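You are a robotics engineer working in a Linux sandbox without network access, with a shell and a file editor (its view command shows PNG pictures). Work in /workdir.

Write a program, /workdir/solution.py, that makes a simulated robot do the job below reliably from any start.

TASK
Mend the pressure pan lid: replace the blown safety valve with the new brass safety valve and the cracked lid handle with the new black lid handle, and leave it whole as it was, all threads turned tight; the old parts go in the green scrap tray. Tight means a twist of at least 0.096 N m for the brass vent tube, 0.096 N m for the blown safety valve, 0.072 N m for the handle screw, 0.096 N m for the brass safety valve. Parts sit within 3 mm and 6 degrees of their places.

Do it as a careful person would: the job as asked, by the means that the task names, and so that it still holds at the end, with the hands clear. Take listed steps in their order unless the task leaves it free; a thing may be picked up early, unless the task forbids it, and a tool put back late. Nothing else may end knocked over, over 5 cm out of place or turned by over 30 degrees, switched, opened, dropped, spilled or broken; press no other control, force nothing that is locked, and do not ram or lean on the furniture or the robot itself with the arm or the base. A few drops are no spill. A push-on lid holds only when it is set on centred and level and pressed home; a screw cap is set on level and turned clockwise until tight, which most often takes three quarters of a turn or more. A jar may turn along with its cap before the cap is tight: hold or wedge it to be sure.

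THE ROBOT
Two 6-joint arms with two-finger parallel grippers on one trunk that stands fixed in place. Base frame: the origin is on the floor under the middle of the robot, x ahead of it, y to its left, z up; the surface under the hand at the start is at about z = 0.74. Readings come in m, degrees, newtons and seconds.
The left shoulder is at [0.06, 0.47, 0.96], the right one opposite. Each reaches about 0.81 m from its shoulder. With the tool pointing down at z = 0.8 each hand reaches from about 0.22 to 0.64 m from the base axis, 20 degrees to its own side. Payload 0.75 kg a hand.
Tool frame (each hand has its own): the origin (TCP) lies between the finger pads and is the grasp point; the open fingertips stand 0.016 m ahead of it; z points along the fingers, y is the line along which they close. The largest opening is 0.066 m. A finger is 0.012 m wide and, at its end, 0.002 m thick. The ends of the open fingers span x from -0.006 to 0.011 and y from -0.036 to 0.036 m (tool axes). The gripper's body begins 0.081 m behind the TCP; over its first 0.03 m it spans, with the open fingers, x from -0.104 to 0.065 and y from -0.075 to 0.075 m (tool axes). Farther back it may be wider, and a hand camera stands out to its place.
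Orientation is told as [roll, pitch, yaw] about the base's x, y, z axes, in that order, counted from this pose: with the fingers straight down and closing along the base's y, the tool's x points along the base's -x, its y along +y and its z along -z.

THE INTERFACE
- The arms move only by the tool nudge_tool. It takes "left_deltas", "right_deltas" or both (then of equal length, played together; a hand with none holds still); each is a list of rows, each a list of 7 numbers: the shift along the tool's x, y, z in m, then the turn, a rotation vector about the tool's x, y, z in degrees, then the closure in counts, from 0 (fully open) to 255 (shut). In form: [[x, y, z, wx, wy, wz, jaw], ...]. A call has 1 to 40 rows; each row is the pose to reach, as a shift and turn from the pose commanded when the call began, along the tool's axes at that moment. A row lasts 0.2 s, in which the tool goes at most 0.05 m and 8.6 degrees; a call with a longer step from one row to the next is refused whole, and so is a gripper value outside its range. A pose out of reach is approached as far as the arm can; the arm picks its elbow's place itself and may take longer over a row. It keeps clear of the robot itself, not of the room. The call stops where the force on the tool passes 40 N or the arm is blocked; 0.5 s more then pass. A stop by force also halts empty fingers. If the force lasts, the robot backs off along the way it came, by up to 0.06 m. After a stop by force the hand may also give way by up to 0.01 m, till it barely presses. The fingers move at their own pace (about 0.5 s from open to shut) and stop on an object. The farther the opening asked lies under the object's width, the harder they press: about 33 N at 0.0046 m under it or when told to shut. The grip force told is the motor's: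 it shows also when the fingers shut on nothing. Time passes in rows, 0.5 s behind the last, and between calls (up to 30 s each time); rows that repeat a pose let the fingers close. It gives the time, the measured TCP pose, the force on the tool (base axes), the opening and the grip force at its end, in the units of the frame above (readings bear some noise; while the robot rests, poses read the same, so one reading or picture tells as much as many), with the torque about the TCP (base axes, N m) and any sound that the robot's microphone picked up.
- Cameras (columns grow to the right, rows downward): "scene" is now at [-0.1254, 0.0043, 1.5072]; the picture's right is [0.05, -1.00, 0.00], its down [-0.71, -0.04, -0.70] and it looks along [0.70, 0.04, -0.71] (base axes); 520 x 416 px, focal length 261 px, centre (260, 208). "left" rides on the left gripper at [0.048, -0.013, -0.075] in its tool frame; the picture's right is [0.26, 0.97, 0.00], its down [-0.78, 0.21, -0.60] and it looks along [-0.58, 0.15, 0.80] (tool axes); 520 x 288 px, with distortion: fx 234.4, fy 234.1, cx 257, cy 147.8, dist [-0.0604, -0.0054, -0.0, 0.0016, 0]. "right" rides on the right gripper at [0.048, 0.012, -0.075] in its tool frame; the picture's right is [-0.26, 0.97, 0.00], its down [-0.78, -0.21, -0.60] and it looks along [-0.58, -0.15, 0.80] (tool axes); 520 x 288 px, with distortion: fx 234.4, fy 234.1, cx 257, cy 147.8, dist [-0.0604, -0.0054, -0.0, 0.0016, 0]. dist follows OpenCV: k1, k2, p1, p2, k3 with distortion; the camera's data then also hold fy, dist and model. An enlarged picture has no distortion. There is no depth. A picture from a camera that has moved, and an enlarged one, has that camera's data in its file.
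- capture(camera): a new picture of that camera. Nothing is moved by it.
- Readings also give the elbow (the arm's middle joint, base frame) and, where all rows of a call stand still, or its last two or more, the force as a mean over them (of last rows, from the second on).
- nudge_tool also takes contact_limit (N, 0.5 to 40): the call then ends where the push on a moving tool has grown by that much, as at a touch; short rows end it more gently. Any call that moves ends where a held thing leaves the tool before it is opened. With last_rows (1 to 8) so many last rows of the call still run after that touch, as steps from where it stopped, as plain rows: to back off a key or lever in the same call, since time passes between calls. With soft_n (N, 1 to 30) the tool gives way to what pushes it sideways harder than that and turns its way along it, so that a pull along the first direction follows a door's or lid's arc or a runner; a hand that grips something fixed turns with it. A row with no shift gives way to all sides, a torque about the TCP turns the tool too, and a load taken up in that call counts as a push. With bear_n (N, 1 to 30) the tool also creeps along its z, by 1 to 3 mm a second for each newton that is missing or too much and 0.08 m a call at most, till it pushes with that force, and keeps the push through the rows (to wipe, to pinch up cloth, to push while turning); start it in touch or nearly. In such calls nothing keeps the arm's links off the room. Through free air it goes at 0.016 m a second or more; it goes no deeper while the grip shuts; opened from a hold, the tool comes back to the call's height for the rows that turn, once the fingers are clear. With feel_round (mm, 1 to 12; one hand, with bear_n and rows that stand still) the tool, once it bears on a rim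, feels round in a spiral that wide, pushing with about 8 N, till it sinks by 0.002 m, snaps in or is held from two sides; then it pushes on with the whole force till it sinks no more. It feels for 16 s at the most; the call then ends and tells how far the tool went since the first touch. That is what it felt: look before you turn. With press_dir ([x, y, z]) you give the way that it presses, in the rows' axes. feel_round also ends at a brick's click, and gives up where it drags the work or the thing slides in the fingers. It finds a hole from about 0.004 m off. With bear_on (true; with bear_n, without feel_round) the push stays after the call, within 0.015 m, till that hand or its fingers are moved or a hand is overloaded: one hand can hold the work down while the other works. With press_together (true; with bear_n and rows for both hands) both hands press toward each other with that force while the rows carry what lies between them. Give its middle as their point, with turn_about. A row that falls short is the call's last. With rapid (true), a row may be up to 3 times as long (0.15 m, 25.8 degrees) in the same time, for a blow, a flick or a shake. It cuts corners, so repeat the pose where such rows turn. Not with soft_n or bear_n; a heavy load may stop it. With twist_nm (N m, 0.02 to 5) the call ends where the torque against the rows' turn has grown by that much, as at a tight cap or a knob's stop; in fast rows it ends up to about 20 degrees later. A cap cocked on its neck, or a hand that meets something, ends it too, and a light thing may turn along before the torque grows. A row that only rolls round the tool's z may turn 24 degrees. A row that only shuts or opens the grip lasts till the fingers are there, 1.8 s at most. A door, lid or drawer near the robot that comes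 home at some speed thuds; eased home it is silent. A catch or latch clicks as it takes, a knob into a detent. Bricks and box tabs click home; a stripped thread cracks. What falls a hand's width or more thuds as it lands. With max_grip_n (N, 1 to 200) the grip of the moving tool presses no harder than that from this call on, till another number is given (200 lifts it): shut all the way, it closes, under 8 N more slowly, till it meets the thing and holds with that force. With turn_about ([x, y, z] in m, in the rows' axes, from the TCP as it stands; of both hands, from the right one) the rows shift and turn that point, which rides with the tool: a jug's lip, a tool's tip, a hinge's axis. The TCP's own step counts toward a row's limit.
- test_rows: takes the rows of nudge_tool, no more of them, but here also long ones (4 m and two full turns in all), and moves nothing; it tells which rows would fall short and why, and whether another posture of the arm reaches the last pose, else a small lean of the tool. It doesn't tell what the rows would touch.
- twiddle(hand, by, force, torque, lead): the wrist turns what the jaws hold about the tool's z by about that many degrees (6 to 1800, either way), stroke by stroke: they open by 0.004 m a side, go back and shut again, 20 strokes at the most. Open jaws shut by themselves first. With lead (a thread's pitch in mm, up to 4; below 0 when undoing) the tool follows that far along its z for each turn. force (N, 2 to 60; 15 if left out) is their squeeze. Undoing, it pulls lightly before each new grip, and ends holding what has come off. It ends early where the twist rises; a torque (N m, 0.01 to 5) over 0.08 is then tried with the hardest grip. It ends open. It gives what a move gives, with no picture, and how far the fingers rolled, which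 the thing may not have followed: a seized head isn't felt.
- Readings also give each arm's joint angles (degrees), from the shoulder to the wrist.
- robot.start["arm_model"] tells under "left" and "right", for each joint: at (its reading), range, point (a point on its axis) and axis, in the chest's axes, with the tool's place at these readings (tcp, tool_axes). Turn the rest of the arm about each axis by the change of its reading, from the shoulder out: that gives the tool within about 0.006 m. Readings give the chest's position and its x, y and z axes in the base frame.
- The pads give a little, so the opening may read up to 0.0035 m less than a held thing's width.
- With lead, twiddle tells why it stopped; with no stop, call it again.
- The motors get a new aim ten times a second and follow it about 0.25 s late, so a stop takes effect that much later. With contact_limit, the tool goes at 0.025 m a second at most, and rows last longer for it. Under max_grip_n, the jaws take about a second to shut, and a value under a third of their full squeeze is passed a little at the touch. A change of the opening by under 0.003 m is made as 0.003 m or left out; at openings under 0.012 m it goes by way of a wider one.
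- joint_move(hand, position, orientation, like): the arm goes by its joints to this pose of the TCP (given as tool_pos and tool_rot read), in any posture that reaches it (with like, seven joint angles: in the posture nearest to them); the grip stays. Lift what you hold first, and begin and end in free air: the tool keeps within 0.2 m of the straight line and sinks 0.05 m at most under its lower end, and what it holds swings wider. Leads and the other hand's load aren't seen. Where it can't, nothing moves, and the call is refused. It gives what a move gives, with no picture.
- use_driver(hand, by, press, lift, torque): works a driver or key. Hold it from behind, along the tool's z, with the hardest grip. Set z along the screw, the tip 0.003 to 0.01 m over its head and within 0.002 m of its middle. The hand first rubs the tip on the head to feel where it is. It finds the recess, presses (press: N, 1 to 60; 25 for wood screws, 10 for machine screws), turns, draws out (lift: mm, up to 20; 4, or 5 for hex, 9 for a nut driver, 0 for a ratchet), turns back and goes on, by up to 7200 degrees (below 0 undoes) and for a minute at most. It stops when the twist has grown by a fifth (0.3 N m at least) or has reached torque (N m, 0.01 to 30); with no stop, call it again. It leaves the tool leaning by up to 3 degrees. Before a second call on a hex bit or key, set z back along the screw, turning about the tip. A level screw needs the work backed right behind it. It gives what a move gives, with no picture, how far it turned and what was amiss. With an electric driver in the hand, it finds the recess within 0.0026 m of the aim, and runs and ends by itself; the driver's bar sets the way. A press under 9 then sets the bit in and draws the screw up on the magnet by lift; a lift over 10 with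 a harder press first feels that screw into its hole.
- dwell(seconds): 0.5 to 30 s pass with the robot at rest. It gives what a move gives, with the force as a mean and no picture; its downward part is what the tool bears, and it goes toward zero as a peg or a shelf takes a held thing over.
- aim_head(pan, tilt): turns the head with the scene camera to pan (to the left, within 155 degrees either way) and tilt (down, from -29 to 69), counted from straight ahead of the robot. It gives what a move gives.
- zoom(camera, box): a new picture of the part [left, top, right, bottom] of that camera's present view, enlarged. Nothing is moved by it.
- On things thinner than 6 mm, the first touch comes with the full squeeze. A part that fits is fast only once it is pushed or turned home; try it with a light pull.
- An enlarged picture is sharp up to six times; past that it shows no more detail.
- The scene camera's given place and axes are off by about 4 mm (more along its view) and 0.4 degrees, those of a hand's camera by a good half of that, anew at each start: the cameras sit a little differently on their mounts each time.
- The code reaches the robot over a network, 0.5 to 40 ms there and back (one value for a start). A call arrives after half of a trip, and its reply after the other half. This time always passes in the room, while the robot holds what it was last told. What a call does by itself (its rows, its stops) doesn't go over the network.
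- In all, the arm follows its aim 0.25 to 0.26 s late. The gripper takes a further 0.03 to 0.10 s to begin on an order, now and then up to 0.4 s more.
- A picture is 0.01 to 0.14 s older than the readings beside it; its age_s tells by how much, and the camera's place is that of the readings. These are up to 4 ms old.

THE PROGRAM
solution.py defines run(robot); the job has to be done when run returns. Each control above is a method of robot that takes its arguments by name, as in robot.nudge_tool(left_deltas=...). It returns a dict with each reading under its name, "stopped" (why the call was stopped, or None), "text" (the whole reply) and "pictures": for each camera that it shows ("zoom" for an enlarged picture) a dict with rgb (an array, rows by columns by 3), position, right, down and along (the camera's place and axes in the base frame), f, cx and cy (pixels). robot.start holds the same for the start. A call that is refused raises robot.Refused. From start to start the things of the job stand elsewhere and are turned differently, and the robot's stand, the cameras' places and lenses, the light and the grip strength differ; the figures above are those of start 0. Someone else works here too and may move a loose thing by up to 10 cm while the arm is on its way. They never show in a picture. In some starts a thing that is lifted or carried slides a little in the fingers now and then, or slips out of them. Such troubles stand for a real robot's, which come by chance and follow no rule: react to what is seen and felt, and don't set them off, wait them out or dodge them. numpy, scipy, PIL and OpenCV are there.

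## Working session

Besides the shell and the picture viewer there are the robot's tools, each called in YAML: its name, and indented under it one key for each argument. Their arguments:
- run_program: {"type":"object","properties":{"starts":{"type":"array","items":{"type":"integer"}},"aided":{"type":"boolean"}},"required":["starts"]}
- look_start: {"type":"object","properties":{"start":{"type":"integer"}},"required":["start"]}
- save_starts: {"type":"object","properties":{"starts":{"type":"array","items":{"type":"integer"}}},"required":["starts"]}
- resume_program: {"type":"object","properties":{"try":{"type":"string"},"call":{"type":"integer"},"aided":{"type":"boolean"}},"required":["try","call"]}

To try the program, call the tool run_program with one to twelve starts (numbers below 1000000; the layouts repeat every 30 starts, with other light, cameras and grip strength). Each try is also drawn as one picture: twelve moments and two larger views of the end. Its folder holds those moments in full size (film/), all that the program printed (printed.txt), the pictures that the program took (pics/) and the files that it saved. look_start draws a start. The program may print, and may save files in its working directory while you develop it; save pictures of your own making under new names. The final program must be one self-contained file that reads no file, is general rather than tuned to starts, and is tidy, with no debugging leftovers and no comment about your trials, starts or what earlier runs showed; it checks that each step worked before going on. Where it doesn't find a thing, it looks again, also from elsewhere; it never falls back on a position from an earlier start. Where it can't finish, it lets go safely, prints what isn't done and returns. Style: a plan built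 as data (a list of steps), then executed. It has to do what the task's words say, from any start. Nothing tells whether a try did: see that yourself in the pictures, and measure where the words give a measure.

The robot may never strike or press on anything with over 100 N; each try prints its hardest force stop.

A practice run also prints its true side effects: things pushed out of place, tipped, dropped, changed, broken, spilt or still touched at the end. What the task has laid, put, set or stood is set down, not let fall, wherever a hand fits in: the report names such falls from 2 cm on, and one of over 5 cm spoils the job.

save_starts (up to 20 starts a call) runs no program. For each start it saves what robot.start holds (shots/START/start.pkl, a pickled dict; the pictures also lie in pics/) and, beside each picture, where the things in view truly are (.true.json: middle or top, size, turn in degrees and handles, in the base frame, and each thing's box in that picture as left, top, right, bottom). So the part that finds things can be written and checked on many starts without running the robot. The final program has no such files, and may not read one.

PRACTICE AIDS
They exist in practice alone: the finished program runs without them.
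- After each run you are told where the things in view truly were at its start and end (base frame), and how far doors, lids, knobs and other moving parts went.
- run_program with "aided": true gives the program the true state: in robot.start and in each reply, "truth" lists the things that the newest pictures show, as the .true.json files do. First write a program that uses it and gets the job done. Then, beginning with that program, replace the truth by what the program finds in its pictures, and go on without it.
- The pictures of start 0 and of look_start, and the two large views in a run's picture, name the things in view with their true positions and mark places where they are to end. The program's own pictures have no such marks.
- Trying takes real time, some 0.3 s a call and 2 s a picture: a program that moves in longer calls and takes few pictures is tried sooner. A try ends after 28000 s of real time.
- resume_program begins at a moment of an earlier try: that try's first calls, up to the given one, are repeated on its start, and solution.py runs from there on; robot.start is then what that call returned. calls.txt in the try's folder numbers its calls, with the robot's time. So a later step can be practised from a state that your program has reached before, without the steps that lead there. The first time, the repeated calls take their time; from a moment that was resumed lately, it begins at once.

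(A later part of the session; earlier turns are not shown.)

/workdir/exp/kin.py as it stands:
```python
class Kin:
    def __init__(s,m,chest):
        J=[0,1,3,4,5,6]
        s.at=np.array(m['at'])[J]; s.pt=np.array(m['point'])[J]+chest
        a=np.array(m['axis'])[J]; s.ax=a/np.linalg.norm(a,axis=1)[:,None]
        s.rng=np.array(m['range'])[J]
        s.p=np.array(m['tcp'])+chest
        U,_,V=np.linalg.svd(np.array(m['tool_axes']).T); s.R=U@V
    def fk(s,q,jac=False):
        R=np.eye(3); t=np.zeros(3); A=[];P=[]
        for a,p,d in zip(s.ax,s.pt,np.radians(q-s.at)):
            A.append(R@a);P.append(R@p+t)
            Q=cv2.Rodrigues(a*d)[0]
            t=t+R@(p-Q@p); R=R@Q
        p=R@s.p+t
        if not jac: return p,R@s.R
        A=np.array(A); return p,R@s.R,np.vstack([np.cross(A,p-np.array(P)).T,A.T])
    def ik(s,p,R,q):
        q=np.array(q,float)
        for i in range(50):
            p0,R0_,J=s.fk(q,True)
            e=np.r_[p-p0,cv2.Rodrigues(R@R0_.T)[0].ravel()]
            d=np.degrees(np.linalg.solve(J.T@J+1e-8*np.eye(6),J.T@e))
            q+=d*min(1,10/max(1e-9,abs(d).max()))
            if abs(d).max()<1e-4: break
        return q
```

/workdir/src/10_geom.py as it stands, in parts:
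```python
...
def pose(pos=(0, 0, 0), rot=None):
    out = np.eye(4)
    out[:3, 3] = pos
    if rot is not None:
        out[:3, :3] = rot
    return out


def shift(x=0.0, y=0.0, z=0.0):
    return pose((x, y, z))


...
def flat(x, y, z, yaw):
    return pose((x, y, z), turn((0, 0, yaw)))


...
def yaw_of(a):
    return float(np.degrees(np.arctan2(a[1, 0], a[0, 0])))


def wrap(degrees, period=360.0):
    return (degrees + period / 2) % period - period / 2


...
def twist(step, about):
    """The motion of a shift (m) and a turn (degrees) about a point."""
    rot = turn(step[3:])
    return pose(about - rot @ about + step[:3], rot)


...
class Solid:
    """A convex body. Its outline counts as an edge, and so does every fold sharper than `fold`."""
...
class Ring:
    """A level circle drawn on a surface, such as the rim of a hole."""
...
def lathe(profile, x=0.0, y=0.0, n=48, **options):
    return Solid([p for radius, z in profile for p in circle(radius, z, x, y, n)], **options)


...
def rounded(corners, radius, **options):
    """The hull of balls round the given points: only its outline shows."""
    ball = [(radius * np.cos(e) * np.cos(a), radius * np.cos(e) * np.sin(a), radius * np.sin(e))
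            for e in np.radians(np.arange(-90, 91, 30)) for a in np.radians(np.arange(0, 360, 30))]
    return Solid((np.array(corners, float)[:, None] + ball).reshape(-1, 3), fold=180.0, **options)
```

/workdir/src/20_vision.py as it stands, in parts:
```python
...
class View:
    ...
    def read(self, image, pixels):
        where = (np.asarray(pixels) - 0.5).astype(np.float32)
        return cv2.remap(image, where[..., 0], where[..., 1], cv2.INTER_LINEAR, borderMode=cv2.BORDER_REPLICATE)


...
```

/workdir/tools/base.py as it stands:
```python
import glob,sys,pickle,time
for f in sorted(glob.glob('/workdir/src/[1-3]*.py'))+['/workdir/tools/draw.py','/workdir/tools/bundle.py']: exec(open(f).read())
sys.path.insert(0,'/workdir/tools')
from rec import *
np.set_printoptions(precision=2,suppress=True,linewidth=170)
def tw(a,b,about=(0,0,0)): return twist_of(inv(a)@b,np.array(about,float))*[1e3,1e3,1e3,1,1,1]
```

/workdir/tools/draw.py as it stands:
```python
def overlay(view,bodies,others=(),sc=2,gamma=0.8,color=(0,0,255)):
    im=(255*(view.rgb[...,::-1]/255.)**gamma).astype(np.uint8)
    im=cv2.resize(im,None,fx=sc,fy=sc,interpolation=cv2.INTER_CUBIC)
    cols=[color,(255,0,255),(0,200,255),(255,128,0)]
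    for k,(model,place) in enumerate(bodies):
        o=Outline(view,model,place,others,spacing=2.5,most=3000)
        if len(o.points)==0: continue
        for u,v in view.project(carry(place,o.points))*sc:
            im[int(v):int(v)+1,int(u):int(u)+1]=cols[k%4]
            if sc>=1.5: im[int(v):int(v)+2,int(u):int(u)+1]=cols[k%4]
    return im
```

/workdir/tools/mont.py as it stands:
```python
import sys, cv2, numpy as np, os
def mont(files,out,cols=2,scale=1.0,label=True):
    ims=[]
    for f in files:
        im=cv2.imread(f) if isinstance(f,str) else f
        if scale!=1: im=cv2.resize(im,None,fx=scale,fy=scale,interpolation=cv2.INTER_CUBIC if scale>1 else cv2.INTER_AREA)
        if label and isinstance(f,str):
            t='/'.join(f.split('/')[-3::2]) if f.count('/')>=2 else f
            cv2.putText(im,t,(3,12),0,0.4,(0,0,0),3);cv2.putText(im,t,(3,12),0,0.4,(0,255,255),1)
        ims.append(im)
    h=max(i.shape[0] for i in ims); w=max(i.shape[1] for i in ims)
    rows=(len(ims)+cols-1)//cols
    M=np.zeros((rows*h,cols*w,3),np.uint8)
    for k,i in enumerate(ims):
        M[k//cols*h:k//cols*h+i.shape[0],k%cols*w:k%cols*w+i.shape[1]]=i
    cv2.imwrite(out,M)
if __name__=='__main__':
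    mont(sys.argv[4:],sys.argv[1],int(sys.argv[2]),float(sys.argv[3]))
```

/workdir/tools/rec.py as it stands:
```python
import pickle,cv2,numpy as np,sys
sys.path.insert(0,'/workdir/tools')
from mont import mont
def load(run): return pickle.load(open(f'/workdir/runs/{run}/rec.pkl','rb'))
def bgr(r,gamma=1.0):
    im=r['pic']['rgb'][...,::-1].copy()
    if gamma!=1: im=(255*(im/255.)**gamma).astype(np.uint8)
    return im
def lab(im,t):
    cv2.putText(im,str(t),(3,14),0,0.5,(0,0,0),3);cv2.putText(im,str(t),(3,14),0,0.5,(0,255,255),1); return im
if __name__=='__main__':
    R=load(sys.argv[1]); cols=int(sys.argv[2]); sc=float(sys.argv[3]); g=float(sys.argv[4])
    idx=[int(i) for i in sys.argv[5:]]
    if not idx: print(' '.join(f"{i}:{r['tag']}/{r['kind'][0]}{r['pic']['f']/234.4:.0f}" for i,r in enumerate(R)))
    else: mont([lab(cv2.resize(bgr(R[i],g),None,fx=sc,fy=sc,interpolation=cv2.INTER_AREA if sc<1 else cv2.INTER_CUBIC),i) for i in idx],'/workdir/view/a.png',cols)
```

```bash
cd /workdir; cat tools/an8.py tools/an5.py; cat exp/e4.py; python3 tools/rec.py 007_start0 1 1 1; python3 tools/rec.py 007_start0 3 1 0.75 39 40 41 42 43 44 45 46 47 48 49 50
```

```text
__name__='x'
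exec(open('tools/an6.py').read())
def fingers(F,o):
    p=type('P',(),F)
    return [Solid([(x,s*(o*500+y),z) for x,y,z in ((p.x0,p.y0,16),(p.x1,p.y0,16),(p.x0,p.y0+p.t,16),(p.x1,p.y0+p.t,16),(p.x2,p.y2,-14),(p.x3,p.y2,-14),(p.x4,p.t2,-14),(p.x5,p.t3,-14))],fold=180) for s in(-1,1)]
F=dict(x0=-1.7,x1=8.3,t=1.55,x2=-7.7,x3=13,x4=-4,x5=14.7,t2=19,t3=15,y0=0,y2=1.0)
ab=np.array([0.003,0,0.016]); groups=[]
for run,h,I in(('007_start0','right',(1,2,4,5,7,8,10,11)),('008_start0','left',(14,15)),('008_start5','left',(14,15))):
    R=load(run); V=[View(R[i]['pic'],inv(tool(R[i],h))) for i in I]
    for v,i in zip(V,I): v.arg=R[i]['read'][h+'_opening']
    groups.append(V)
pl=[shift(0.0023,0.0027,0.003),shift(0.0015,-0.0026,0),shift(0.0019,0,0.0024)]
F,pl=bundle(fingers,F,dict(x0=0.05,x1=0.3,t=0.3,x2=3,x3=0,x4=0,x5=5,t2=0,t3=5,y0=0.5),groups,pl,ab,[0.003]*3+[0.2]*3,spreads=(2,2,1,1,0.5,0.5,0.3,0.2,0.2))
print([tw(np.eye(4),p) for p in pl])
mont([overlay(v,[(fingers(F,v.arg),pl[k])],sc=1) for k,v in((1,groups[1][0]),(1,groups[1][1]),(0,groups[0][6]),(0,groups[0][7]))],'view/a.png',2)
exec(open('exp/lib0.py').read()); exec(open('exp/kin.py').read())
import pickle,sys
D=pickle.load(open(sys.argv[1],'rb')); st=D['start']
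K=Kin(st['arm_model']['left'],np.array(st['chest position']))
prev=None
for l in D['log']:
    q=np.array(l['q'])[[0,1,3,4,5,6]]
    p,R,J=K.fk(q,True); e=np.r_[(l['p']-p)/0.00005,np.radians(vr(l['R']@R.T))/np.radians(0.03)]
    A=np.vstack([J*np.radians(1)/np.r_[[0.00005]*3,[np.radians(0.03)]*3][:,None],np.eye(6)/0.03])
    qm=q+np.linalg.lstsq(A,np.r_[e,np.zeros(6)],rcond=None)[0]; qc=K.ik(l['cp'],l['cR'],q)
    if prev is not None and l['tag'] in sys.argv[2]: print(l['tag'],' | '.join(f'{a:5.2f} {b:5.2f}' for a,b in zip(qm-prev,qc-qm)),np.round((l['p']-l['cp'])*1e3,1))
    prev=qm
def run(robot):
    b=Bot(robot)
    T=robot.start['truth']
    w=np.array(thing(T,'small whistle weight')[0]['centre']); yaw=thing(T,'pressure pan lid')[0]['yaw']
    ex=np.array([np.cos(np.radians(yaw)),np.sin(np.radians(yaw)),0]); ez=np.array([0,0,1.]); ey=np.cross(ez,ex)
    O=np.array([w[0],w[1],0.74])
    b.goto('right',np.array([0.4,-0.5,0.90]),rpy(0,0,-60),it=2)
    pic=robot.start['pictures']['right']
    b.tag='finger'
    for jaw in (0,80,150,200):
        r=b.rel('right',[0,0,0],jaw=jaw,hold=4); pic=b.cap('right')['pictures']['right']; p,R=b.pose('right'); o=r['right_opening']/2
        for sg in(-1,1): b.zoomat('right',pic,p+R@[0,sg*(o+0.003),0.008],4)
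    def view(p,R,zs=()):
        b.goto('left',p,R,it=2); b.show('left',str(p))
        r=b.cap('left'); pic=r['pictures']['left']
        for P,k in zs: b.zoomat('left',pic,P,k)
    def look(P,d,az,el,zs):
        # camera at distance d from P, azimuth az (direction of view), elevation el
        R=rv([0,0,az])@rpy(0,-(53-el),0)
        a=np.array([np.cos(np.radians(az))*np.cos(np.radians(el)),np.sin(np.radians(az))*np.cos(np.radians(el)),-np.sin(np.radians(el))])
        R=rv(np.cross(ez,a)/np.linalg.norm(np.cross(ez,a))*-14)@R
        C=P-a*d; view(C-R@[0.048,-0.013,-0.075],R,zs)
    S=O+0.097*ex+0.05*ez; V=O+0.045*ex+0.04*ez; E=O+0.22*ex+0.04*ez
    b.tag='lid'
    look(S,0.25,yaw,70,[(S,2),(S,5),(E,3)])
    look(S,0.22,yaw+45,55,[(S,2),(S,4),(V,4)])
    look(S,0.20,yaw+90,45,[(S,2),(S,4),(V,4),(E,3)])
    look(S,0.22,yaw+90,30,[(S,2),(S,4),(V,4),(E,3)])
    look(S,0.25,yaw-30,50,[(S,2),(S,4),(V,4)])
    look(S,0.20,yaw+90,85,[(S,2),(S,4),(V,4),(E,3)])
    b.tag='tray'
    H=np.array(thing(T,'black lid handle')[0]['centre']); Hs=H+[-0.05,0,0.01]; K=H+[-0.08,-0.065,-0.015]
    b.goto('left',np.array([0.35,0.3,0.98]),rpy(0,0,0),it=1)
    look(Hs,0.25,0,75,[(Hs,2),(Hs,4),(K,3)])
    look(Hs,0.22,90,35,[(Hs,2),(Hs,4),(K,3)])
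    look(Hs,0.25,45,50,[(Hs,2),(Hs,4),(K,3)])
    V=np.array([0.502,0.551,0.749])
    look(V,0.18,0,60,[(V,6)])
    look(V,0.18,-30,35,[(V,6)])
    dump()
0:finger/r1 1:finger/z4 2:finger/z4 3:finger/r1 4:finger/z4 5:finger/z4 6:finger/r1 7:finger/z4 8:finger/z4 9:finger/r1 10:finger/z4 11:finger/z4 12:lid/l1 13:lid/z2 14:lid/z5 15:lid/z3 16:lid/l1 17:lid/z2 18:lid/z4 19:lid/z4 20:lid/l1 21:lid/z2 22:lid/z4 23:lid/z4 24:lid/z2 25:lid/l1 26:lid/z2 27:lid/z4 28:lid/z4 29:lid/z2 30:lid/l1 31:lid/z2 32:lid/z4 33:lid/z4 34:lid/l1 35:lid/z2 36:lid/z4 37:lid/z4 38:lid/z3 39:tray/l1 40:tray/z2 41:tray/z4 42:tray/z3 43:tray/l1 44:tray/z2 45:tray/z4 46:tray/z3 47:tray/l1 48:tray/z2 49:tray/z4 50:tray/z3 51:tray/l1 52:tray/z6 53:tray/l1 54:tray/z6
```

View /workdir/view/a.png

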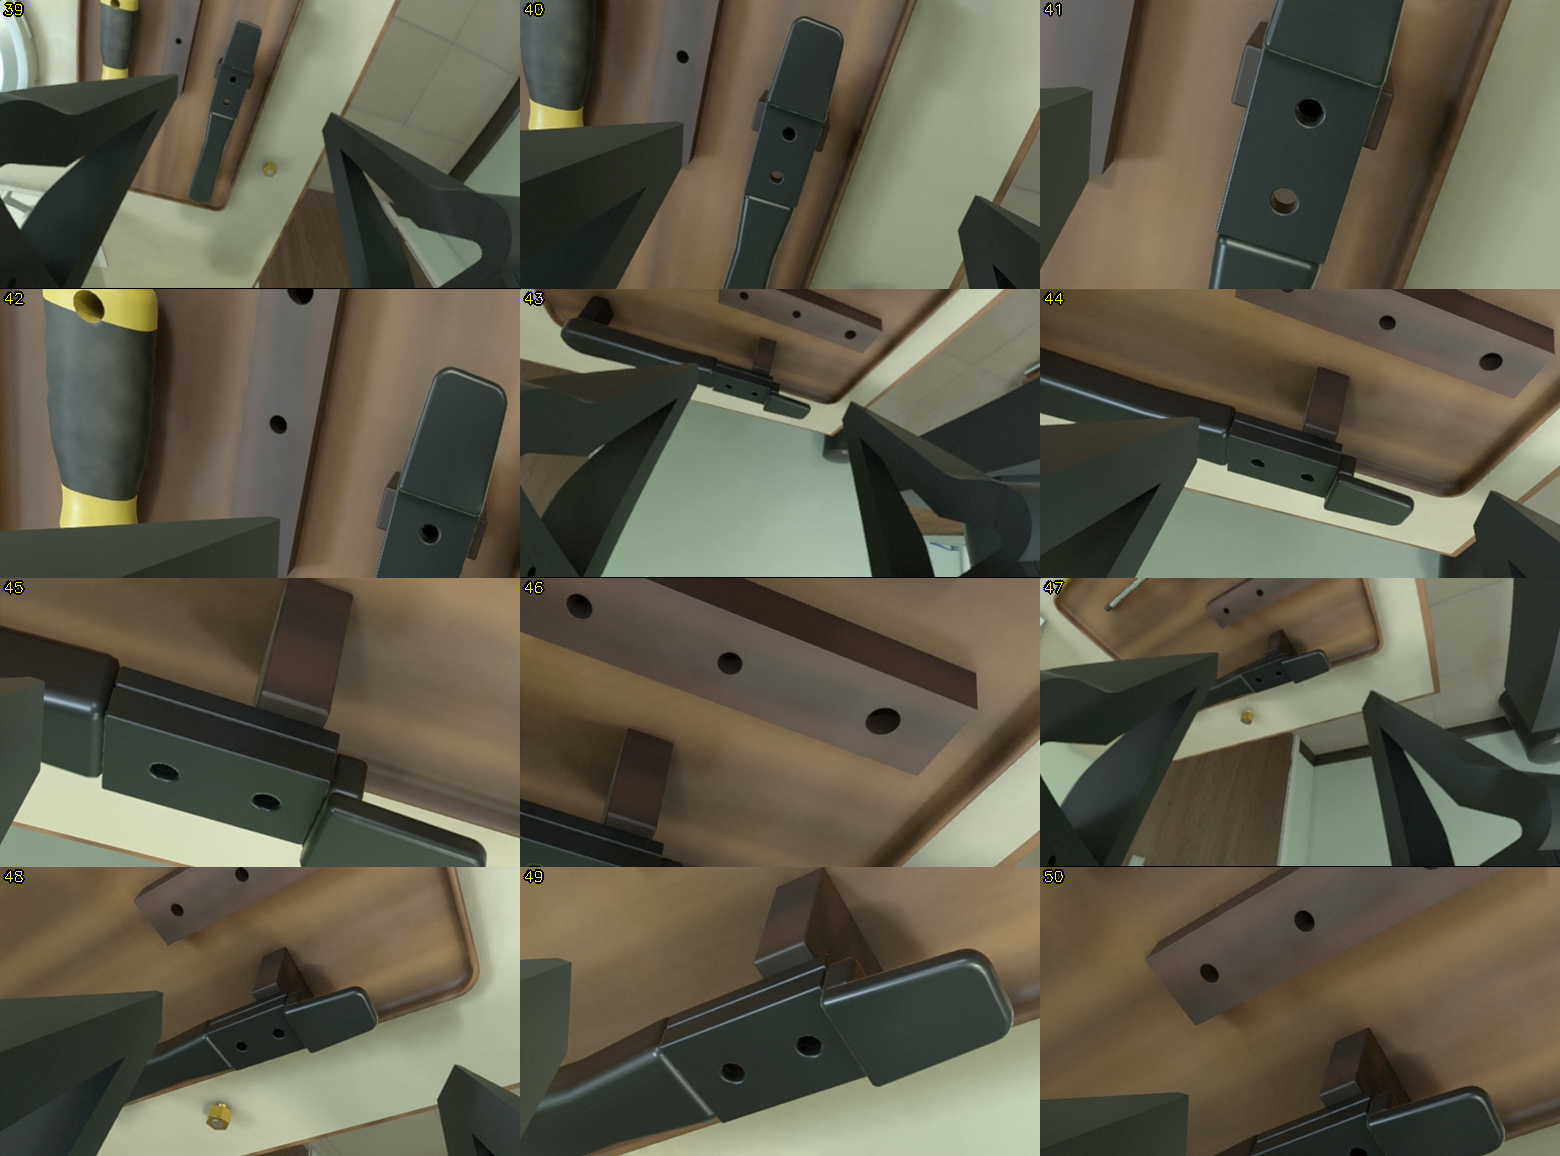

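```bash
cd /workdir; python3 tools/rec.py 007_start0 3 1 0.8 52 54 14 18 22 23 27 28 32; cat shots/0/pics/*scene*.true.json | head -c 3500
```

```text
{"time_s": 0.0, "things": [{"name": "pressure pan lid", "centre": [0.438, 0.129, 0.76], "size": [0.221, 0.198, 0.041], "yaw": -87.0, "tilt": 0, "foot_top_z": [0.74, 0.781], "box": [204, 219, 266, 267]}, {"name": "black lid handle", "centre": [0.442, 0.469, 0.773], "size": [0.222, 0.031, 0.057], "yaw": -2.0, "tilt": 0, "foot_top_z": [0.744, 0.801], "box": [123, 207, 157, 254]}, {"name": "steel hand guard", "centre": [0.442, 0.041, 0.801], "size": [0.046, 0.034, 0.022], "yaw": -87.0, "tilt": 0, "foot_top_z": [0.79, 0.812], "box": [253, 231, 267, 237]}, {"name": "small whistle weight", "centre": [0.437, 0.14, 0.802], "size": [0.03, 0.03, 0.036], "yaw": -87.0, "tilt": 0, "foot_top_z": [0.784, 0.82], "box": [227, 227, 236, 238]}, {"name": "handle screw", "centre": [0.441, 0.055, 0.785], "size": [0.009, 0.009, 0.022], "yaw": -87.0, "tilt": 0, "foot_top_z": [0.774, 0.796]}, {"name": "cracked lid handle", "centre": [0.444, -0.003, 0.769], "size": [0.222, 0.031, 0.057], "yaw": -87.0, "tilt": 0, "foot_top_z": [0.74, 0.797], "box": [241, 230, 304, 245]}, {"name": "scrap tray", "top": [0.463, -0.25, 0.744], "size": [0.152, 0.292], "yaw": -79.0}, {"name": "green scrap tray", "centre": [0.463, -0.25, 0.755], "size": [0.16, 0.3, 0.03], "yaw": -79.0, "tilt": 0, "foot_top_z": [0.74, 0.77], "box": [309, 206, 379, 280]}, {"name": "cross screwdriver", "centre": [0.437, 0.343, 0.759], "size": [0.204, 0.034, 0.031], "yaw": -2.0, "tilt": 0, "foot_top_z": [0.744, 0.775], "handles": [[0.38, 0.345, 0.759]], "box": [163, 218, 187, 262]}, {"name": "repair tray", "centre": [0.44, 0.405, 0.76], "size": [0.22, 0.32, 0.04], "yaw": -92.0, "tilt": 0, "foot_top_z":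 [0.74, 0.78], "box": [113, 205, 201, 280]}]}
```

View /workdir/view/a.png

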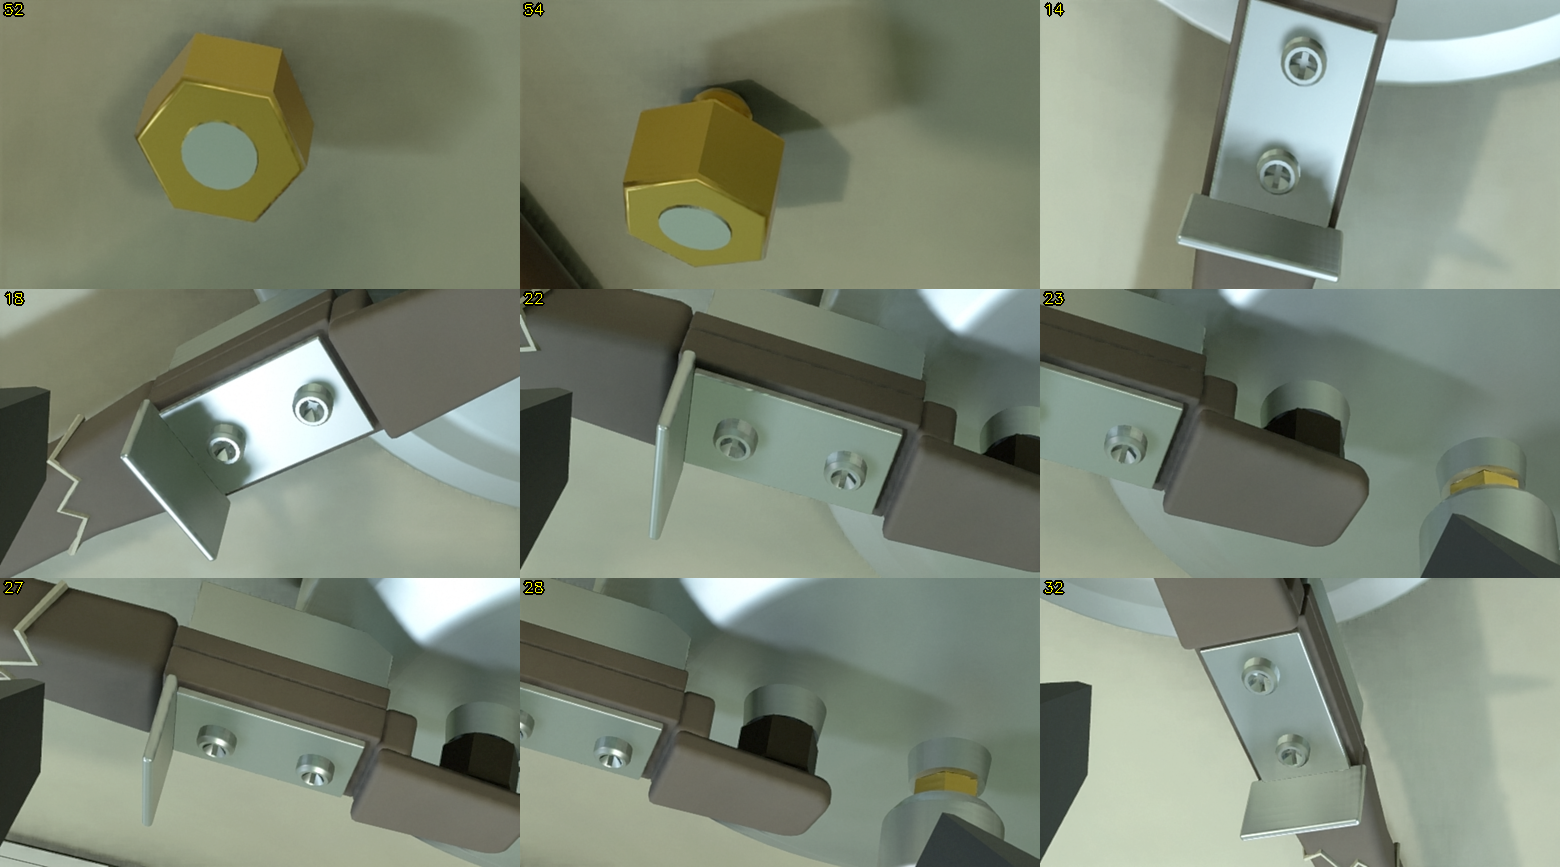

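View /workdir/start0/pics/000_scene.png

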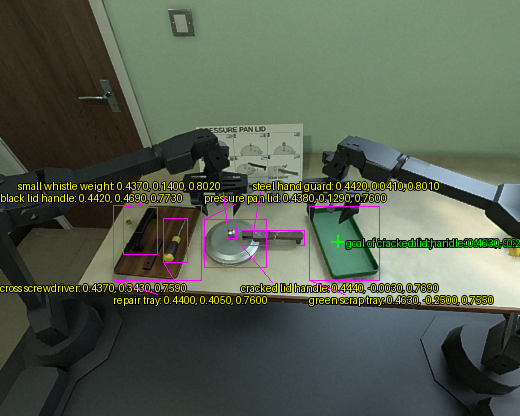

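```bash
cd /workdir; ls runs/*/log.pkl; python3 tools/an5.py runs/009_start5/log.pkl wurds | head -40; python3 - <<'E'
import pickle
D=pickle.load(open('runs/009_start5/log.pkl','rb')); s=D['start']
print(s['arm_model']['left']); print(s['arm_model']['right']['range']); print(list(s.keys()))
E
```

```text
runs/006_start0/log.pkl
runs/008_start0/log.pkl
runs/008_start5/log.pkl
runs/009_start5/log.pkl
w  0.12  0.09 |  0.01  0.22 | -0.04 -0.27 | -0.18  0.37 | -0.01 -0.29 | -0.01 -0.24 [-0.4  2.9  0.5]
w  0.01  0.08 |  0.03  0.19 | -0.05 -0.23 |  0.00  0.37 | -0.02 -0.27 |  0.00 -0.25 [-0.2  2.6  0.5]
w  0.01  0.07 | -0.01  0.20 | -0.01 -0.22 | -0.03  0.39 | -0.04 -0.23 |  0.01 -0.26 [-0.1  2.5  0.6]
w -0.01  0.08 |  0.00  0.19 | -0.01 -0.21 |  0.03  0.36 | -0.03 -0.20 | -0.01 -0.25 [0.  2.4 0.6]
u  0.12 -0.04 | -0.80 -1.54 | -3.94 -0.03 | -0.00  0.37 |  6.10 -0.01 | -0.00 -0.25 [ -0.5   1.6 -13.1]
r -0.01 -0.03 |  0.86  0.13 |  3.04  0.69 | -0.04  0.41 | -5.89 -0.41 | -0.04 -0.21 [ 2.5 -0.8  4.5]
u -0.01 -0.03 | -1.36 -1.05 | -2.12 -0.95 |  0.04  0.37 |  5.49  0.39 | -0.07 -0.14 [ -2.5   3.5 -13.5]
r -0.00 -0.02 |  1.14  0.35 |  2.54  0.27 |  0.01  0.36 | -5.62 -0.28 |  0.01 -0.15 [1.3 0.1 4.2]
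u  0.01 -0.04 | -0.56 -1.63 | -3.46 -0.03 | -0.01  0.37 |  5.99  0.02 | -0.00 -0.15 [ -0.5   1.6 -13.8]
r -0.01 -0.02 |  0.64  0.27 |  3.13  0.60 |  0.01  0.36 | -5.78 -0.50 |  0.00 -0.15 [ 2.  -0.5  5.2]
u  0.04 -0.07 | -0.64 -1.63 | -3.21  0.05 | -0.01  0.37 |  5.88 -0.08 |  0.06 -0.21 [ -0.6   1.4 -13.4]
r  0.00 -0.08 |  0.87  0.06 |  2.86  0.91 |  0.01  0.36 | -5.77 -0.58 |  0.01 -0.23 [ 2.5 -1.6  5. ]
u -0.01 -0.05 | -0.89 -1.61 | -2.79 -0.02 | -0.02  0.38 |  5.68  0.01 | -0.01 -0.21 [ -0.5   1.5 -13.6]
r  0.01 -0.09 |  0.91  0.07 |  2.84  0.81 |  0.01  0.36 | -5.75 -0.49 |  0.01 -0.25 [ 2.3 -1.5  4.6]
u  0.02 -0.08 | -0.95 -1.56 | -2.90  0.05 | -0.02  0.39 |  5.92 -0.16 |  0.00 -0.22 [ -0.8   1.5 -12.9]
r -0.00 -0.13 |  0.92  0.14 |  3.00  0.66 |  0.01  0.38 | -5.94 -0.45 |  0.01 -0.27 [ 1.7 -1.3  4.4]
d -0.01 -0.12 |  0.02  0.19 |  0.29  0.45 | -0.00  0.38 | -0.31 -0.29 | -0.00 -0.27 [ 1.4 -0.9  3.8]
d -0.00 -0.11 |  0.18  0.09 | -0.02  0.55 |  0.03  0.35 | -0.10 -0.34 | -0.01 -0.26 [ 1.5 -1.1  3.4]
d  0.00 -0.12 |  0.03  0.13 |  0.12  0.51 | -0.03  0.38 | -0.09 -0.41 |  0.01 -0.27 [ 1.3 -0.8  3.6]
d  0.01 -0.13 |  0.03  0.17 |  0.06  0.52 |  0.00  0.38 | -0.08 -0.48 |  0.01 -0.28 [ 1.1 -0.8  4. ]
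d -0.02 -0.11 |  0.10  0.15 | -0.03  0.62 | -0.01  0.38 | -0.10 -0.53 | -0.01 -0.27 [ 1.5 -0.9  4.3]
d  0.02 -0.13 |  0.17  0.06 |  0.06  0.64 |  0.01  0.38 | -0.28 -0.40 |  0.01 -0.28 [ 1.7 -1.3  3.6]
d -0.02 -0.10 |  0.09  0.04 |  0.01  0.71 |  0.01  0.37 |  0.02 -0.58 | -0.01 -0.26 [ 1.6 -1.   3.8]
d  0.01 -0.11 |  0.09  0.03 |  0.05  0.73 |  0.00  0.36 | -0.27 -0.46 |  0.00 -0.27 [ 1.9 -1.4  3.8]
d -0.01 -0.10 | -0.00  0.11 |  0.05  0.76 | -0.00  0.37 | -0.04 -0.57 | -0.00 -0.26 [ 1.9 -1.3  4.6]
d  0.01 -0.12 |  0.02  0.17 |  0.18  0.65 |  0.01  0.36 | -0.27 -0.45 |  0.01 -0.27 [ 1.8 -1.4  4.6]
d -0.01 -0.11 |  0.04  0.21 |  0.14  0.58 | -0.00  0.36 | -0.18 -0.41 | -0.00 -0.27 [ 1.7 -1.2  4.6]
d -0.01 -0.09 |  0.20  0.09 |  0.02  0.64 | -0.01  0.37 | -0.08 -0.48 | -0.01 -0.26 [ 1.7 -1.   3.8]
s  0.00 -0.10 |  0.01  0.08 |  0.25  0.38 |  0.00  0.47 | -0.25 -0.13 |  0.00 -0.26 [ 1.8 -0.7  2.5]
s -0.00 -0.09 |  0.02  0.06 | -0.01  0.39 |  0.13  0.44 |  0.13 -0.16 |  0.02 -0.29 [ 1.7 -0.7  2.4]
s  0.01 -0.10 | -0.01  0.06 |  0.01  0.38 |  0.00  0.53 |  0.00 -0.07 |  0.00 -0.29 [ 2.1 -0.7  2.4]
s  0.01 -0.11 |  0.04  0.03 |  0.02  0.37 |  0.08  0.55 |  0.07 -0.03 | -0.01 -0.28 [ 2.  -0.6  2. ]
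s -0.01 -0.10 |  0.02  0.01 | -0.01  0.38 |  0.03  0.62 |  0.02  0.05 | -0.01 -0.26 [ 2.5 -0.6  1.9]
s  0.02 -0.12 |  0.01 -0.00 | -0.02  0.40 |  0.16  0.56 |  0.31 -0.16 |  0.03 -0.30 [ 1.8 -0.5  1.9]
s  0.02 -0.13 |  0.00 -0.01 |  0.01  0.39 | -0.01  0.68 | -0.00 -0.06 |  0.01 -0.31 [ 2.2 -0.5  1.8]
s -0.03 -0.11 | -0.04  0.03 |  0.04  0.35 |  0.31  0.47 |  0.32 -0.28 | -0.07 -0.23 [ 1.1 -0.2  2. ]
s -0.01 -0.10 | -0.00  0.03 |  0.02  0.33 |  0.20  0.37 | -0.03 -0.16 | -0.14 -0.09 [ 1.2 -0.6  1.9]
s -0.01 -0.10 |  0.03  0.01 | -0.00  0.33 |  0.13  0.34 |  0.39 -0.45 | -0.03 -0.07 [0.4 0.1 1.6]
s  0.01 -0.11 | -0.00  0.01 |  0.00  0.33 | -0.03  0.27 | -0.09 -0.46 |  0.01 -0.08 [ 0.1 -0.2  1.7]
s -0.01 -0.10 |  0.01 -0.00 |  0.00  0.33 |  0.02  0.15 | -0.01 -0.55 |  0.04 -0.12 [-0.4 -0.2  1.6]
{'at': [24.89, -5.55, 0.01, 95.58, 0.04, 90.67, 24.79], 'range': [[-175.0, 175.0], [-104.0, 70.0], [0.0, 0.0], [2.0, 178.0], [-175.0, 175.0], [-105.0, 126.0], [-175.0, 175.0]], 'point': [[0.06, 0.47, -0.0481], [0.06, 0.47, 0.0], [0.06, 0.47, 0.0], [0.0874, 0.4573, 0.3044], [0.2689, 0.3731, 0.3043], [0.3596, 0.331, 0.3042], [0.3584, 0.3315, 0.1995]], 'axis': [[0.0, 0.0, -1.0], [0.4208, 0.9071, 0.0], [0.0, 0.0, 0.0], [0.4208, 0.9071, 0.0], [-0.9071, 0.4208, 0.0004], [0.4208, 0.9071, -0.0008], [0.0113, -0.0044, 0.9999]], 'slides': [False, False, False, False, False, False, False], 'tcp': [0.3574, 0.3319, 0.1045], 'tool_axes': [[-0.9999, 0.0008, 0.0105], [0.0009, 1.0, 0.0044], [-0.0105, 0.0044, -0.9999]]}
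[[-175.0, 175.0], [-104.0, 70.0], [0.0, 0.0], [2.0, 178.0], [-175.0, 175.0], [-105.0, 126.0], [-175.0, 175.0]]
['stopped', 'text', 't', 'left_tool_pos', 'left_tool_rot', 'left_wrist_force', 'left_torque', 'left_opening', 'left_grip_force', 'left_joint angles', 'left_elbow', 'right_tool_pos', 'right_tool_rot', 'right_wrist_force', 'right_torque', 'right_opening', 'right_grip_force', 'right_joint angles', 'right_elbow', 'chest position', 'chest axes', 'head pan, tilt', 'truth', 'arm_model']
```

```bash
cd /workdir; cat > src/30_models.py <<'E'


# ---------------------------------------------------------------- the things, in mm
# Every part of the lid is drawn where it sits on the whole lid: origin on the table under the lid's
# middle, x along the handle. Screws and valves have their origin under the middle of the head.

def sections(*cuts):
    return [(x, side * y, z) for x, y, heights in cuts for side in (-1, 1) for z in heights]


def fingers(opening):
    corners = ((-1.7, -0.07, 16), (8.34, -0.07, 16), (-1.7, 1.5, 16), (8.34, 1.5, 16),
               (-12.2, 2.8, -14), (13, 2.8, -14), (-4, 19, -14), (14.2, 14.8, -14))
    return [Solid([(x, side * (opening / MM / 2 + y), z) for x, y, z in corners], fold=180) for side in (-1, 1)]


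def hand(opening):
    roots = [Solid([(x, side * (opening / MM / 2 + y), z) for x in (-25, 20) for y in (2, 25) for z in (-12, -70)],
                   weight=0) for side in (-1, 1)]
    return fingers(opening) + roots


SCREW = [lathe([(4.5, 0), (4.5, 3.1), (3.64, 4)]), Ring(0, 0, 4, 2.72), lathe([(2, -18), (2, 0)])]
SCREW_SEATS = [shift(x * MM, 0, 52 * MM) for x in (86, 110)]
VALVE_SEAT = shift(46 * MM, 0, 36 * MM)
SCREW_HEADS = [lathe([(4.5, 52), (4.5, 55.1), (3.64, 56)], x) for x in (86, 110)] + [Ring(x, 0, 56, 2.72) for x in (86, 110)]
GUARD = [box(77, 121, 13, 50, 52), box(121, 123, 16.8, 50, 72)]
HANDLE = [box(74, 124, 15, 36, 50),
          rounded(sections((36, 9.24, (53.2, 54.4)), (71.1, 11.94, (53.2, 54.4))), 3),
          rounded(sections((127.5, 10.7, (36.1, 46)), (160.6, 8.07, (36.1, 46))), 4),
          rounded(sections((160.6, 8.07, (36.1, 46)), (242, 11.4, (36.1, 46)), (247.4, 9.25, (36.1, 46)),
                           (250.9, 5.7, (36.1, 46))), 4),
          rounded(sections((235.9, 7.55, (3, 36)), (245.2, 7.55, (3, 36))), 3)]
LID = [lathe([(99, 0), (99, 16.8)], n=96), lathe([(88, 20.3), (74.6, 28.6)], n=96),
       lathe([(10.5, 28), (9.5, 36)]), lathe([(10.5, 28), (9.5, 36)], 46), box(74, 122.5, 9, 18, 36, weight=0),
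       lathe([(14.8, 46.7), (14.8, 67), (7.9, 71.4)]), lathe([(7.9, 71.4), (7.9, 80)])]
E
python3 - <<'E'
exec(open('/workdir/tools/base.py').read())
P,places,info=pickle.load(open('/workdir/view/b.pkl','rb'))
print({k:round(v,2) for k,v in P.items()})
E
cat > tools/an9.py <<'E'
exec(open('tools/base.py').read())
exec(open('exp/kin.py').read())
from scipy.optimize import least_squares
P,places,info=pickle.load(open('/workdir/view/b.pkl','rb'))
about=np.array([0.098,0,0.052])
for st,runs in((0,('007_start0','008_start0')),(5,('008_start5',))):
    s=pickle.load(open(f'shots/{st}/start.pkl','rb')); K=Kin(s['arm_model']['left'],np.array(s['chest position']))
    D=[]
    for run in runs:
        R=load(run)
        for p,(r,L,T) in zip(places,info):
            if r!=run: continue
            rec=min(R,key=lambda x:np.linalg.norm(np.array(x['read']['left_tool_pos'])-T[:3,3])+1e-4*abs(wrap(x['read']['left_tool_rot'][2]-yaw_of(T@pose(rot=DOWNWARD)))))
            q=K.ik(T[:3,3],T[:3,:3],np.array(rec['read']['left_joint angles'])[[0,1,3,4,5,6]])
            D.append((q,inv(T)@p,L))
    def grav(q):
        p,R,J=K.fk(q,True); return J[2]  # lever arms for a weight at the tool
    for mode in(0,1):
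        def res(x):
            out=[]
            for q,X,L in D:
                T=pose(*K.fk(q+x[:6]+mode*x[16:22]*grav(q)))@twist(x[6:12]*[1e-3,1e-3,1e-3,1,1,1],np.array([0.048,-0.013,-0.075]))
                out+=list(tw(L@flat(x[12]*1e-3,x[13]*1e-3,x[14]*1e-3,x[15]),T@X,about)/[0.2,0.2,0.2,0.15,0.1,0.1])
            return np.r_[out,x/np.r_[[2]*6,2,2,2,.25,.25,.25,.4,.4,.2,.3,[4]*6]]
        r=least_squares(res,np.zeros(22)); print(st,mode,r.x); e=r.fun[:-22].reshape(-1,6)*[0.2,0.2,0.2,0.15,0.1,0.1]; print(e.std(0))
    print(e)
E
python3 tools/an9.py
```

```text
{'gx0': np.float64(77.24), 'gx1': np.float64(120.63), 'gx2': np.float64(122.55), 'gy': np.float64(12.92), 'gz0': np.float64(50.43), 'gz1': np.float64(51.61), 'uy': np.float64(16.47), 'uz': np.float64(72.18), 'sr': np.float64(3.64), 'sz1': np.float64(55.68), 'sr2': np.float64(3.6), 'sz2': np.float64(55.98), 's1': np.float64(85.95), 's2': np.float64(110.02), 'sr3': np.float64(2.72), 'mx0': np.float64(74.07), 'mx1': np.float64(123.88), 'my': np.float64(14.97), 'mz0': np.float64(36.46), 'mz1': np.float64(49.71), 'bx0': np.float64(73.37), 'bx1': np.float64(122.85), 'by': np.float64(7.58), 'bz0': np.float64(17.52), 'br': np.float64(9.48), 'br0': np.float64(10.42), 'bz': np.float64(36.2), 'bzz': np.float64(27.99), 'vx': np.float64(46.03), 'r0': np.float64(98.86), 'z0': np.float64(-0.0), 'z1': np.float64(16.83), 'r1': 97, 'z1b': 17, 'r2': np.float64(87.99), 'z2': np.float64(20.3), 'r3': np.float64(74.61), 'z3': np.float64(28.58), 'nx0': np.float64(35.93), 'nx1': np.float64(71.11), 'ny0': np.float64(9.24), 'ny1': np.float64(11.94), 'nz0': np.float64(53.2), 'nz1': np.float64(54.44), 'wr': np.float64(14.41), 'wz0': np.float64(46.67), 'wz1': np.float64(67.0), 'wr2': np.float64(7.91), 'wz2': np.float64(71.37), 'wz3':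 np.float64(80.07), 'ax0': np.float64(127.55), 'ay0': np.float64(10.7), 'az0': np.float64(36.24), 'az1': np.float64(45.74), 'ax1': np.float64(160.63), 'ay1': np.float64(8.07), 'ax2': np.float64(242.15), 'ay2': np.float64(11.44), 'bz1': np.float64(36.03), 'bz2': np.float64(46.69), 'ax3': np.float64(250.85), 'ay3': np.float64(5.74), 'ax4': np.float64(247.4), 'ay4': np.float64(9.25), 'fx0': np.float64(235.9), 'fx1': np.float64(245.18), 'fy': np.float64(7.55)}
0 0 [ 0.1  -0.3   0.29  0.43 -1.51  1.58 -0.23  1.07  0.3  -0.2  -0.06 -0.04  2.11  2.16  0.18  0.01  0.    0.    0.    0.    0.    0.  ]
[0.39 0.22 0.17 0.2  0.12 0.05]
0 1 [ 0.11 -0.94  0.63  0.42 -1.4   1.52 -0.11  1.1   1.59 -0.2  -0.1  -0.04  1.89  1.96  0.07 -0.04  0.   -0.9   1.01 -2.58 -3.14  0.01]
[0.34 0.17 0.21 0.19 0.1  0.09]
[[ 0.4   0.11 -0.04  0.01  0.2  -0.1 ]
 [-0.19  0.02  0.3  -0.   -0.01  0.06]
 [-0.32 -0.11  0.06  0.45  0.06  0.08]
 [-0.61  0.02 -0.03  0.25  0.05  0.23]
 [ 0.48  0.27 -0.5   0.02  0.11 -0.12]
 [ 0.39 -0.24  0.05  0.18 -0.03  0.02]
 [ 0.07 -0.01 -0.05 -0.08  0.05 -0.06]
 [-0.09  0.16 -0.1  -0.04  0.27 -0.1 ]
 [-0.31  0.36  0.12 -0.2   0.03 -0.06]
 [-0.19  0.12 -0.05 -0.07  0.24 -0.07]
 [ 0.02 -0.15 -0.24 -0.11  0.08 -0.07]
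 [ 0.33 -0.2   0.34  0.09 -0.02 -0.01]
 [ 0.48  0.12  0.21  0.37 -0.07 -0.02]]
5 0 [-1.18 -0.02 -0.49  2.48  1.13  1.66 -0.09  0.   -0.34  0.03 -0.29 -0.03 -0.01 -0.01 -0.   -0.03  0.    0.    0.    0.    0.    0.  ]
[0.12 0.1  0.12 0.09 0.12 0.01]
5 1 [-1.18  0.   -0.48  2.48  1.13  1.66 -0.09  0.   -0.33  0.03 -0.29 -0.03 -0.01 -0.01 -0.   -0.03  0.    0.04  0.05 -0.   -0.32 -0.  ]
[0.12 0.1  0.12 0.09 0.12 0.01]
[[ 0.04 -0.03  0.02 -0.08 -0.02  0.  ]
 [-0.05 -0.17 -0.   -0.01  0.12 -0.  ]
 [-0.14  0.05 -0.03 -0.09 -0.24 -0.02]
 [ 0.1   0.09 -0.22  0.01  0.11  0.01]
 [ 0.18  0.16  0.04 -0.09 -0.02 -0.01]
 [-0.2  -0.   -0.01  0.1   0.13  0.02]
 [ 0.07 -0.08  0.2   0.16 -0.09 -0.01]]
```

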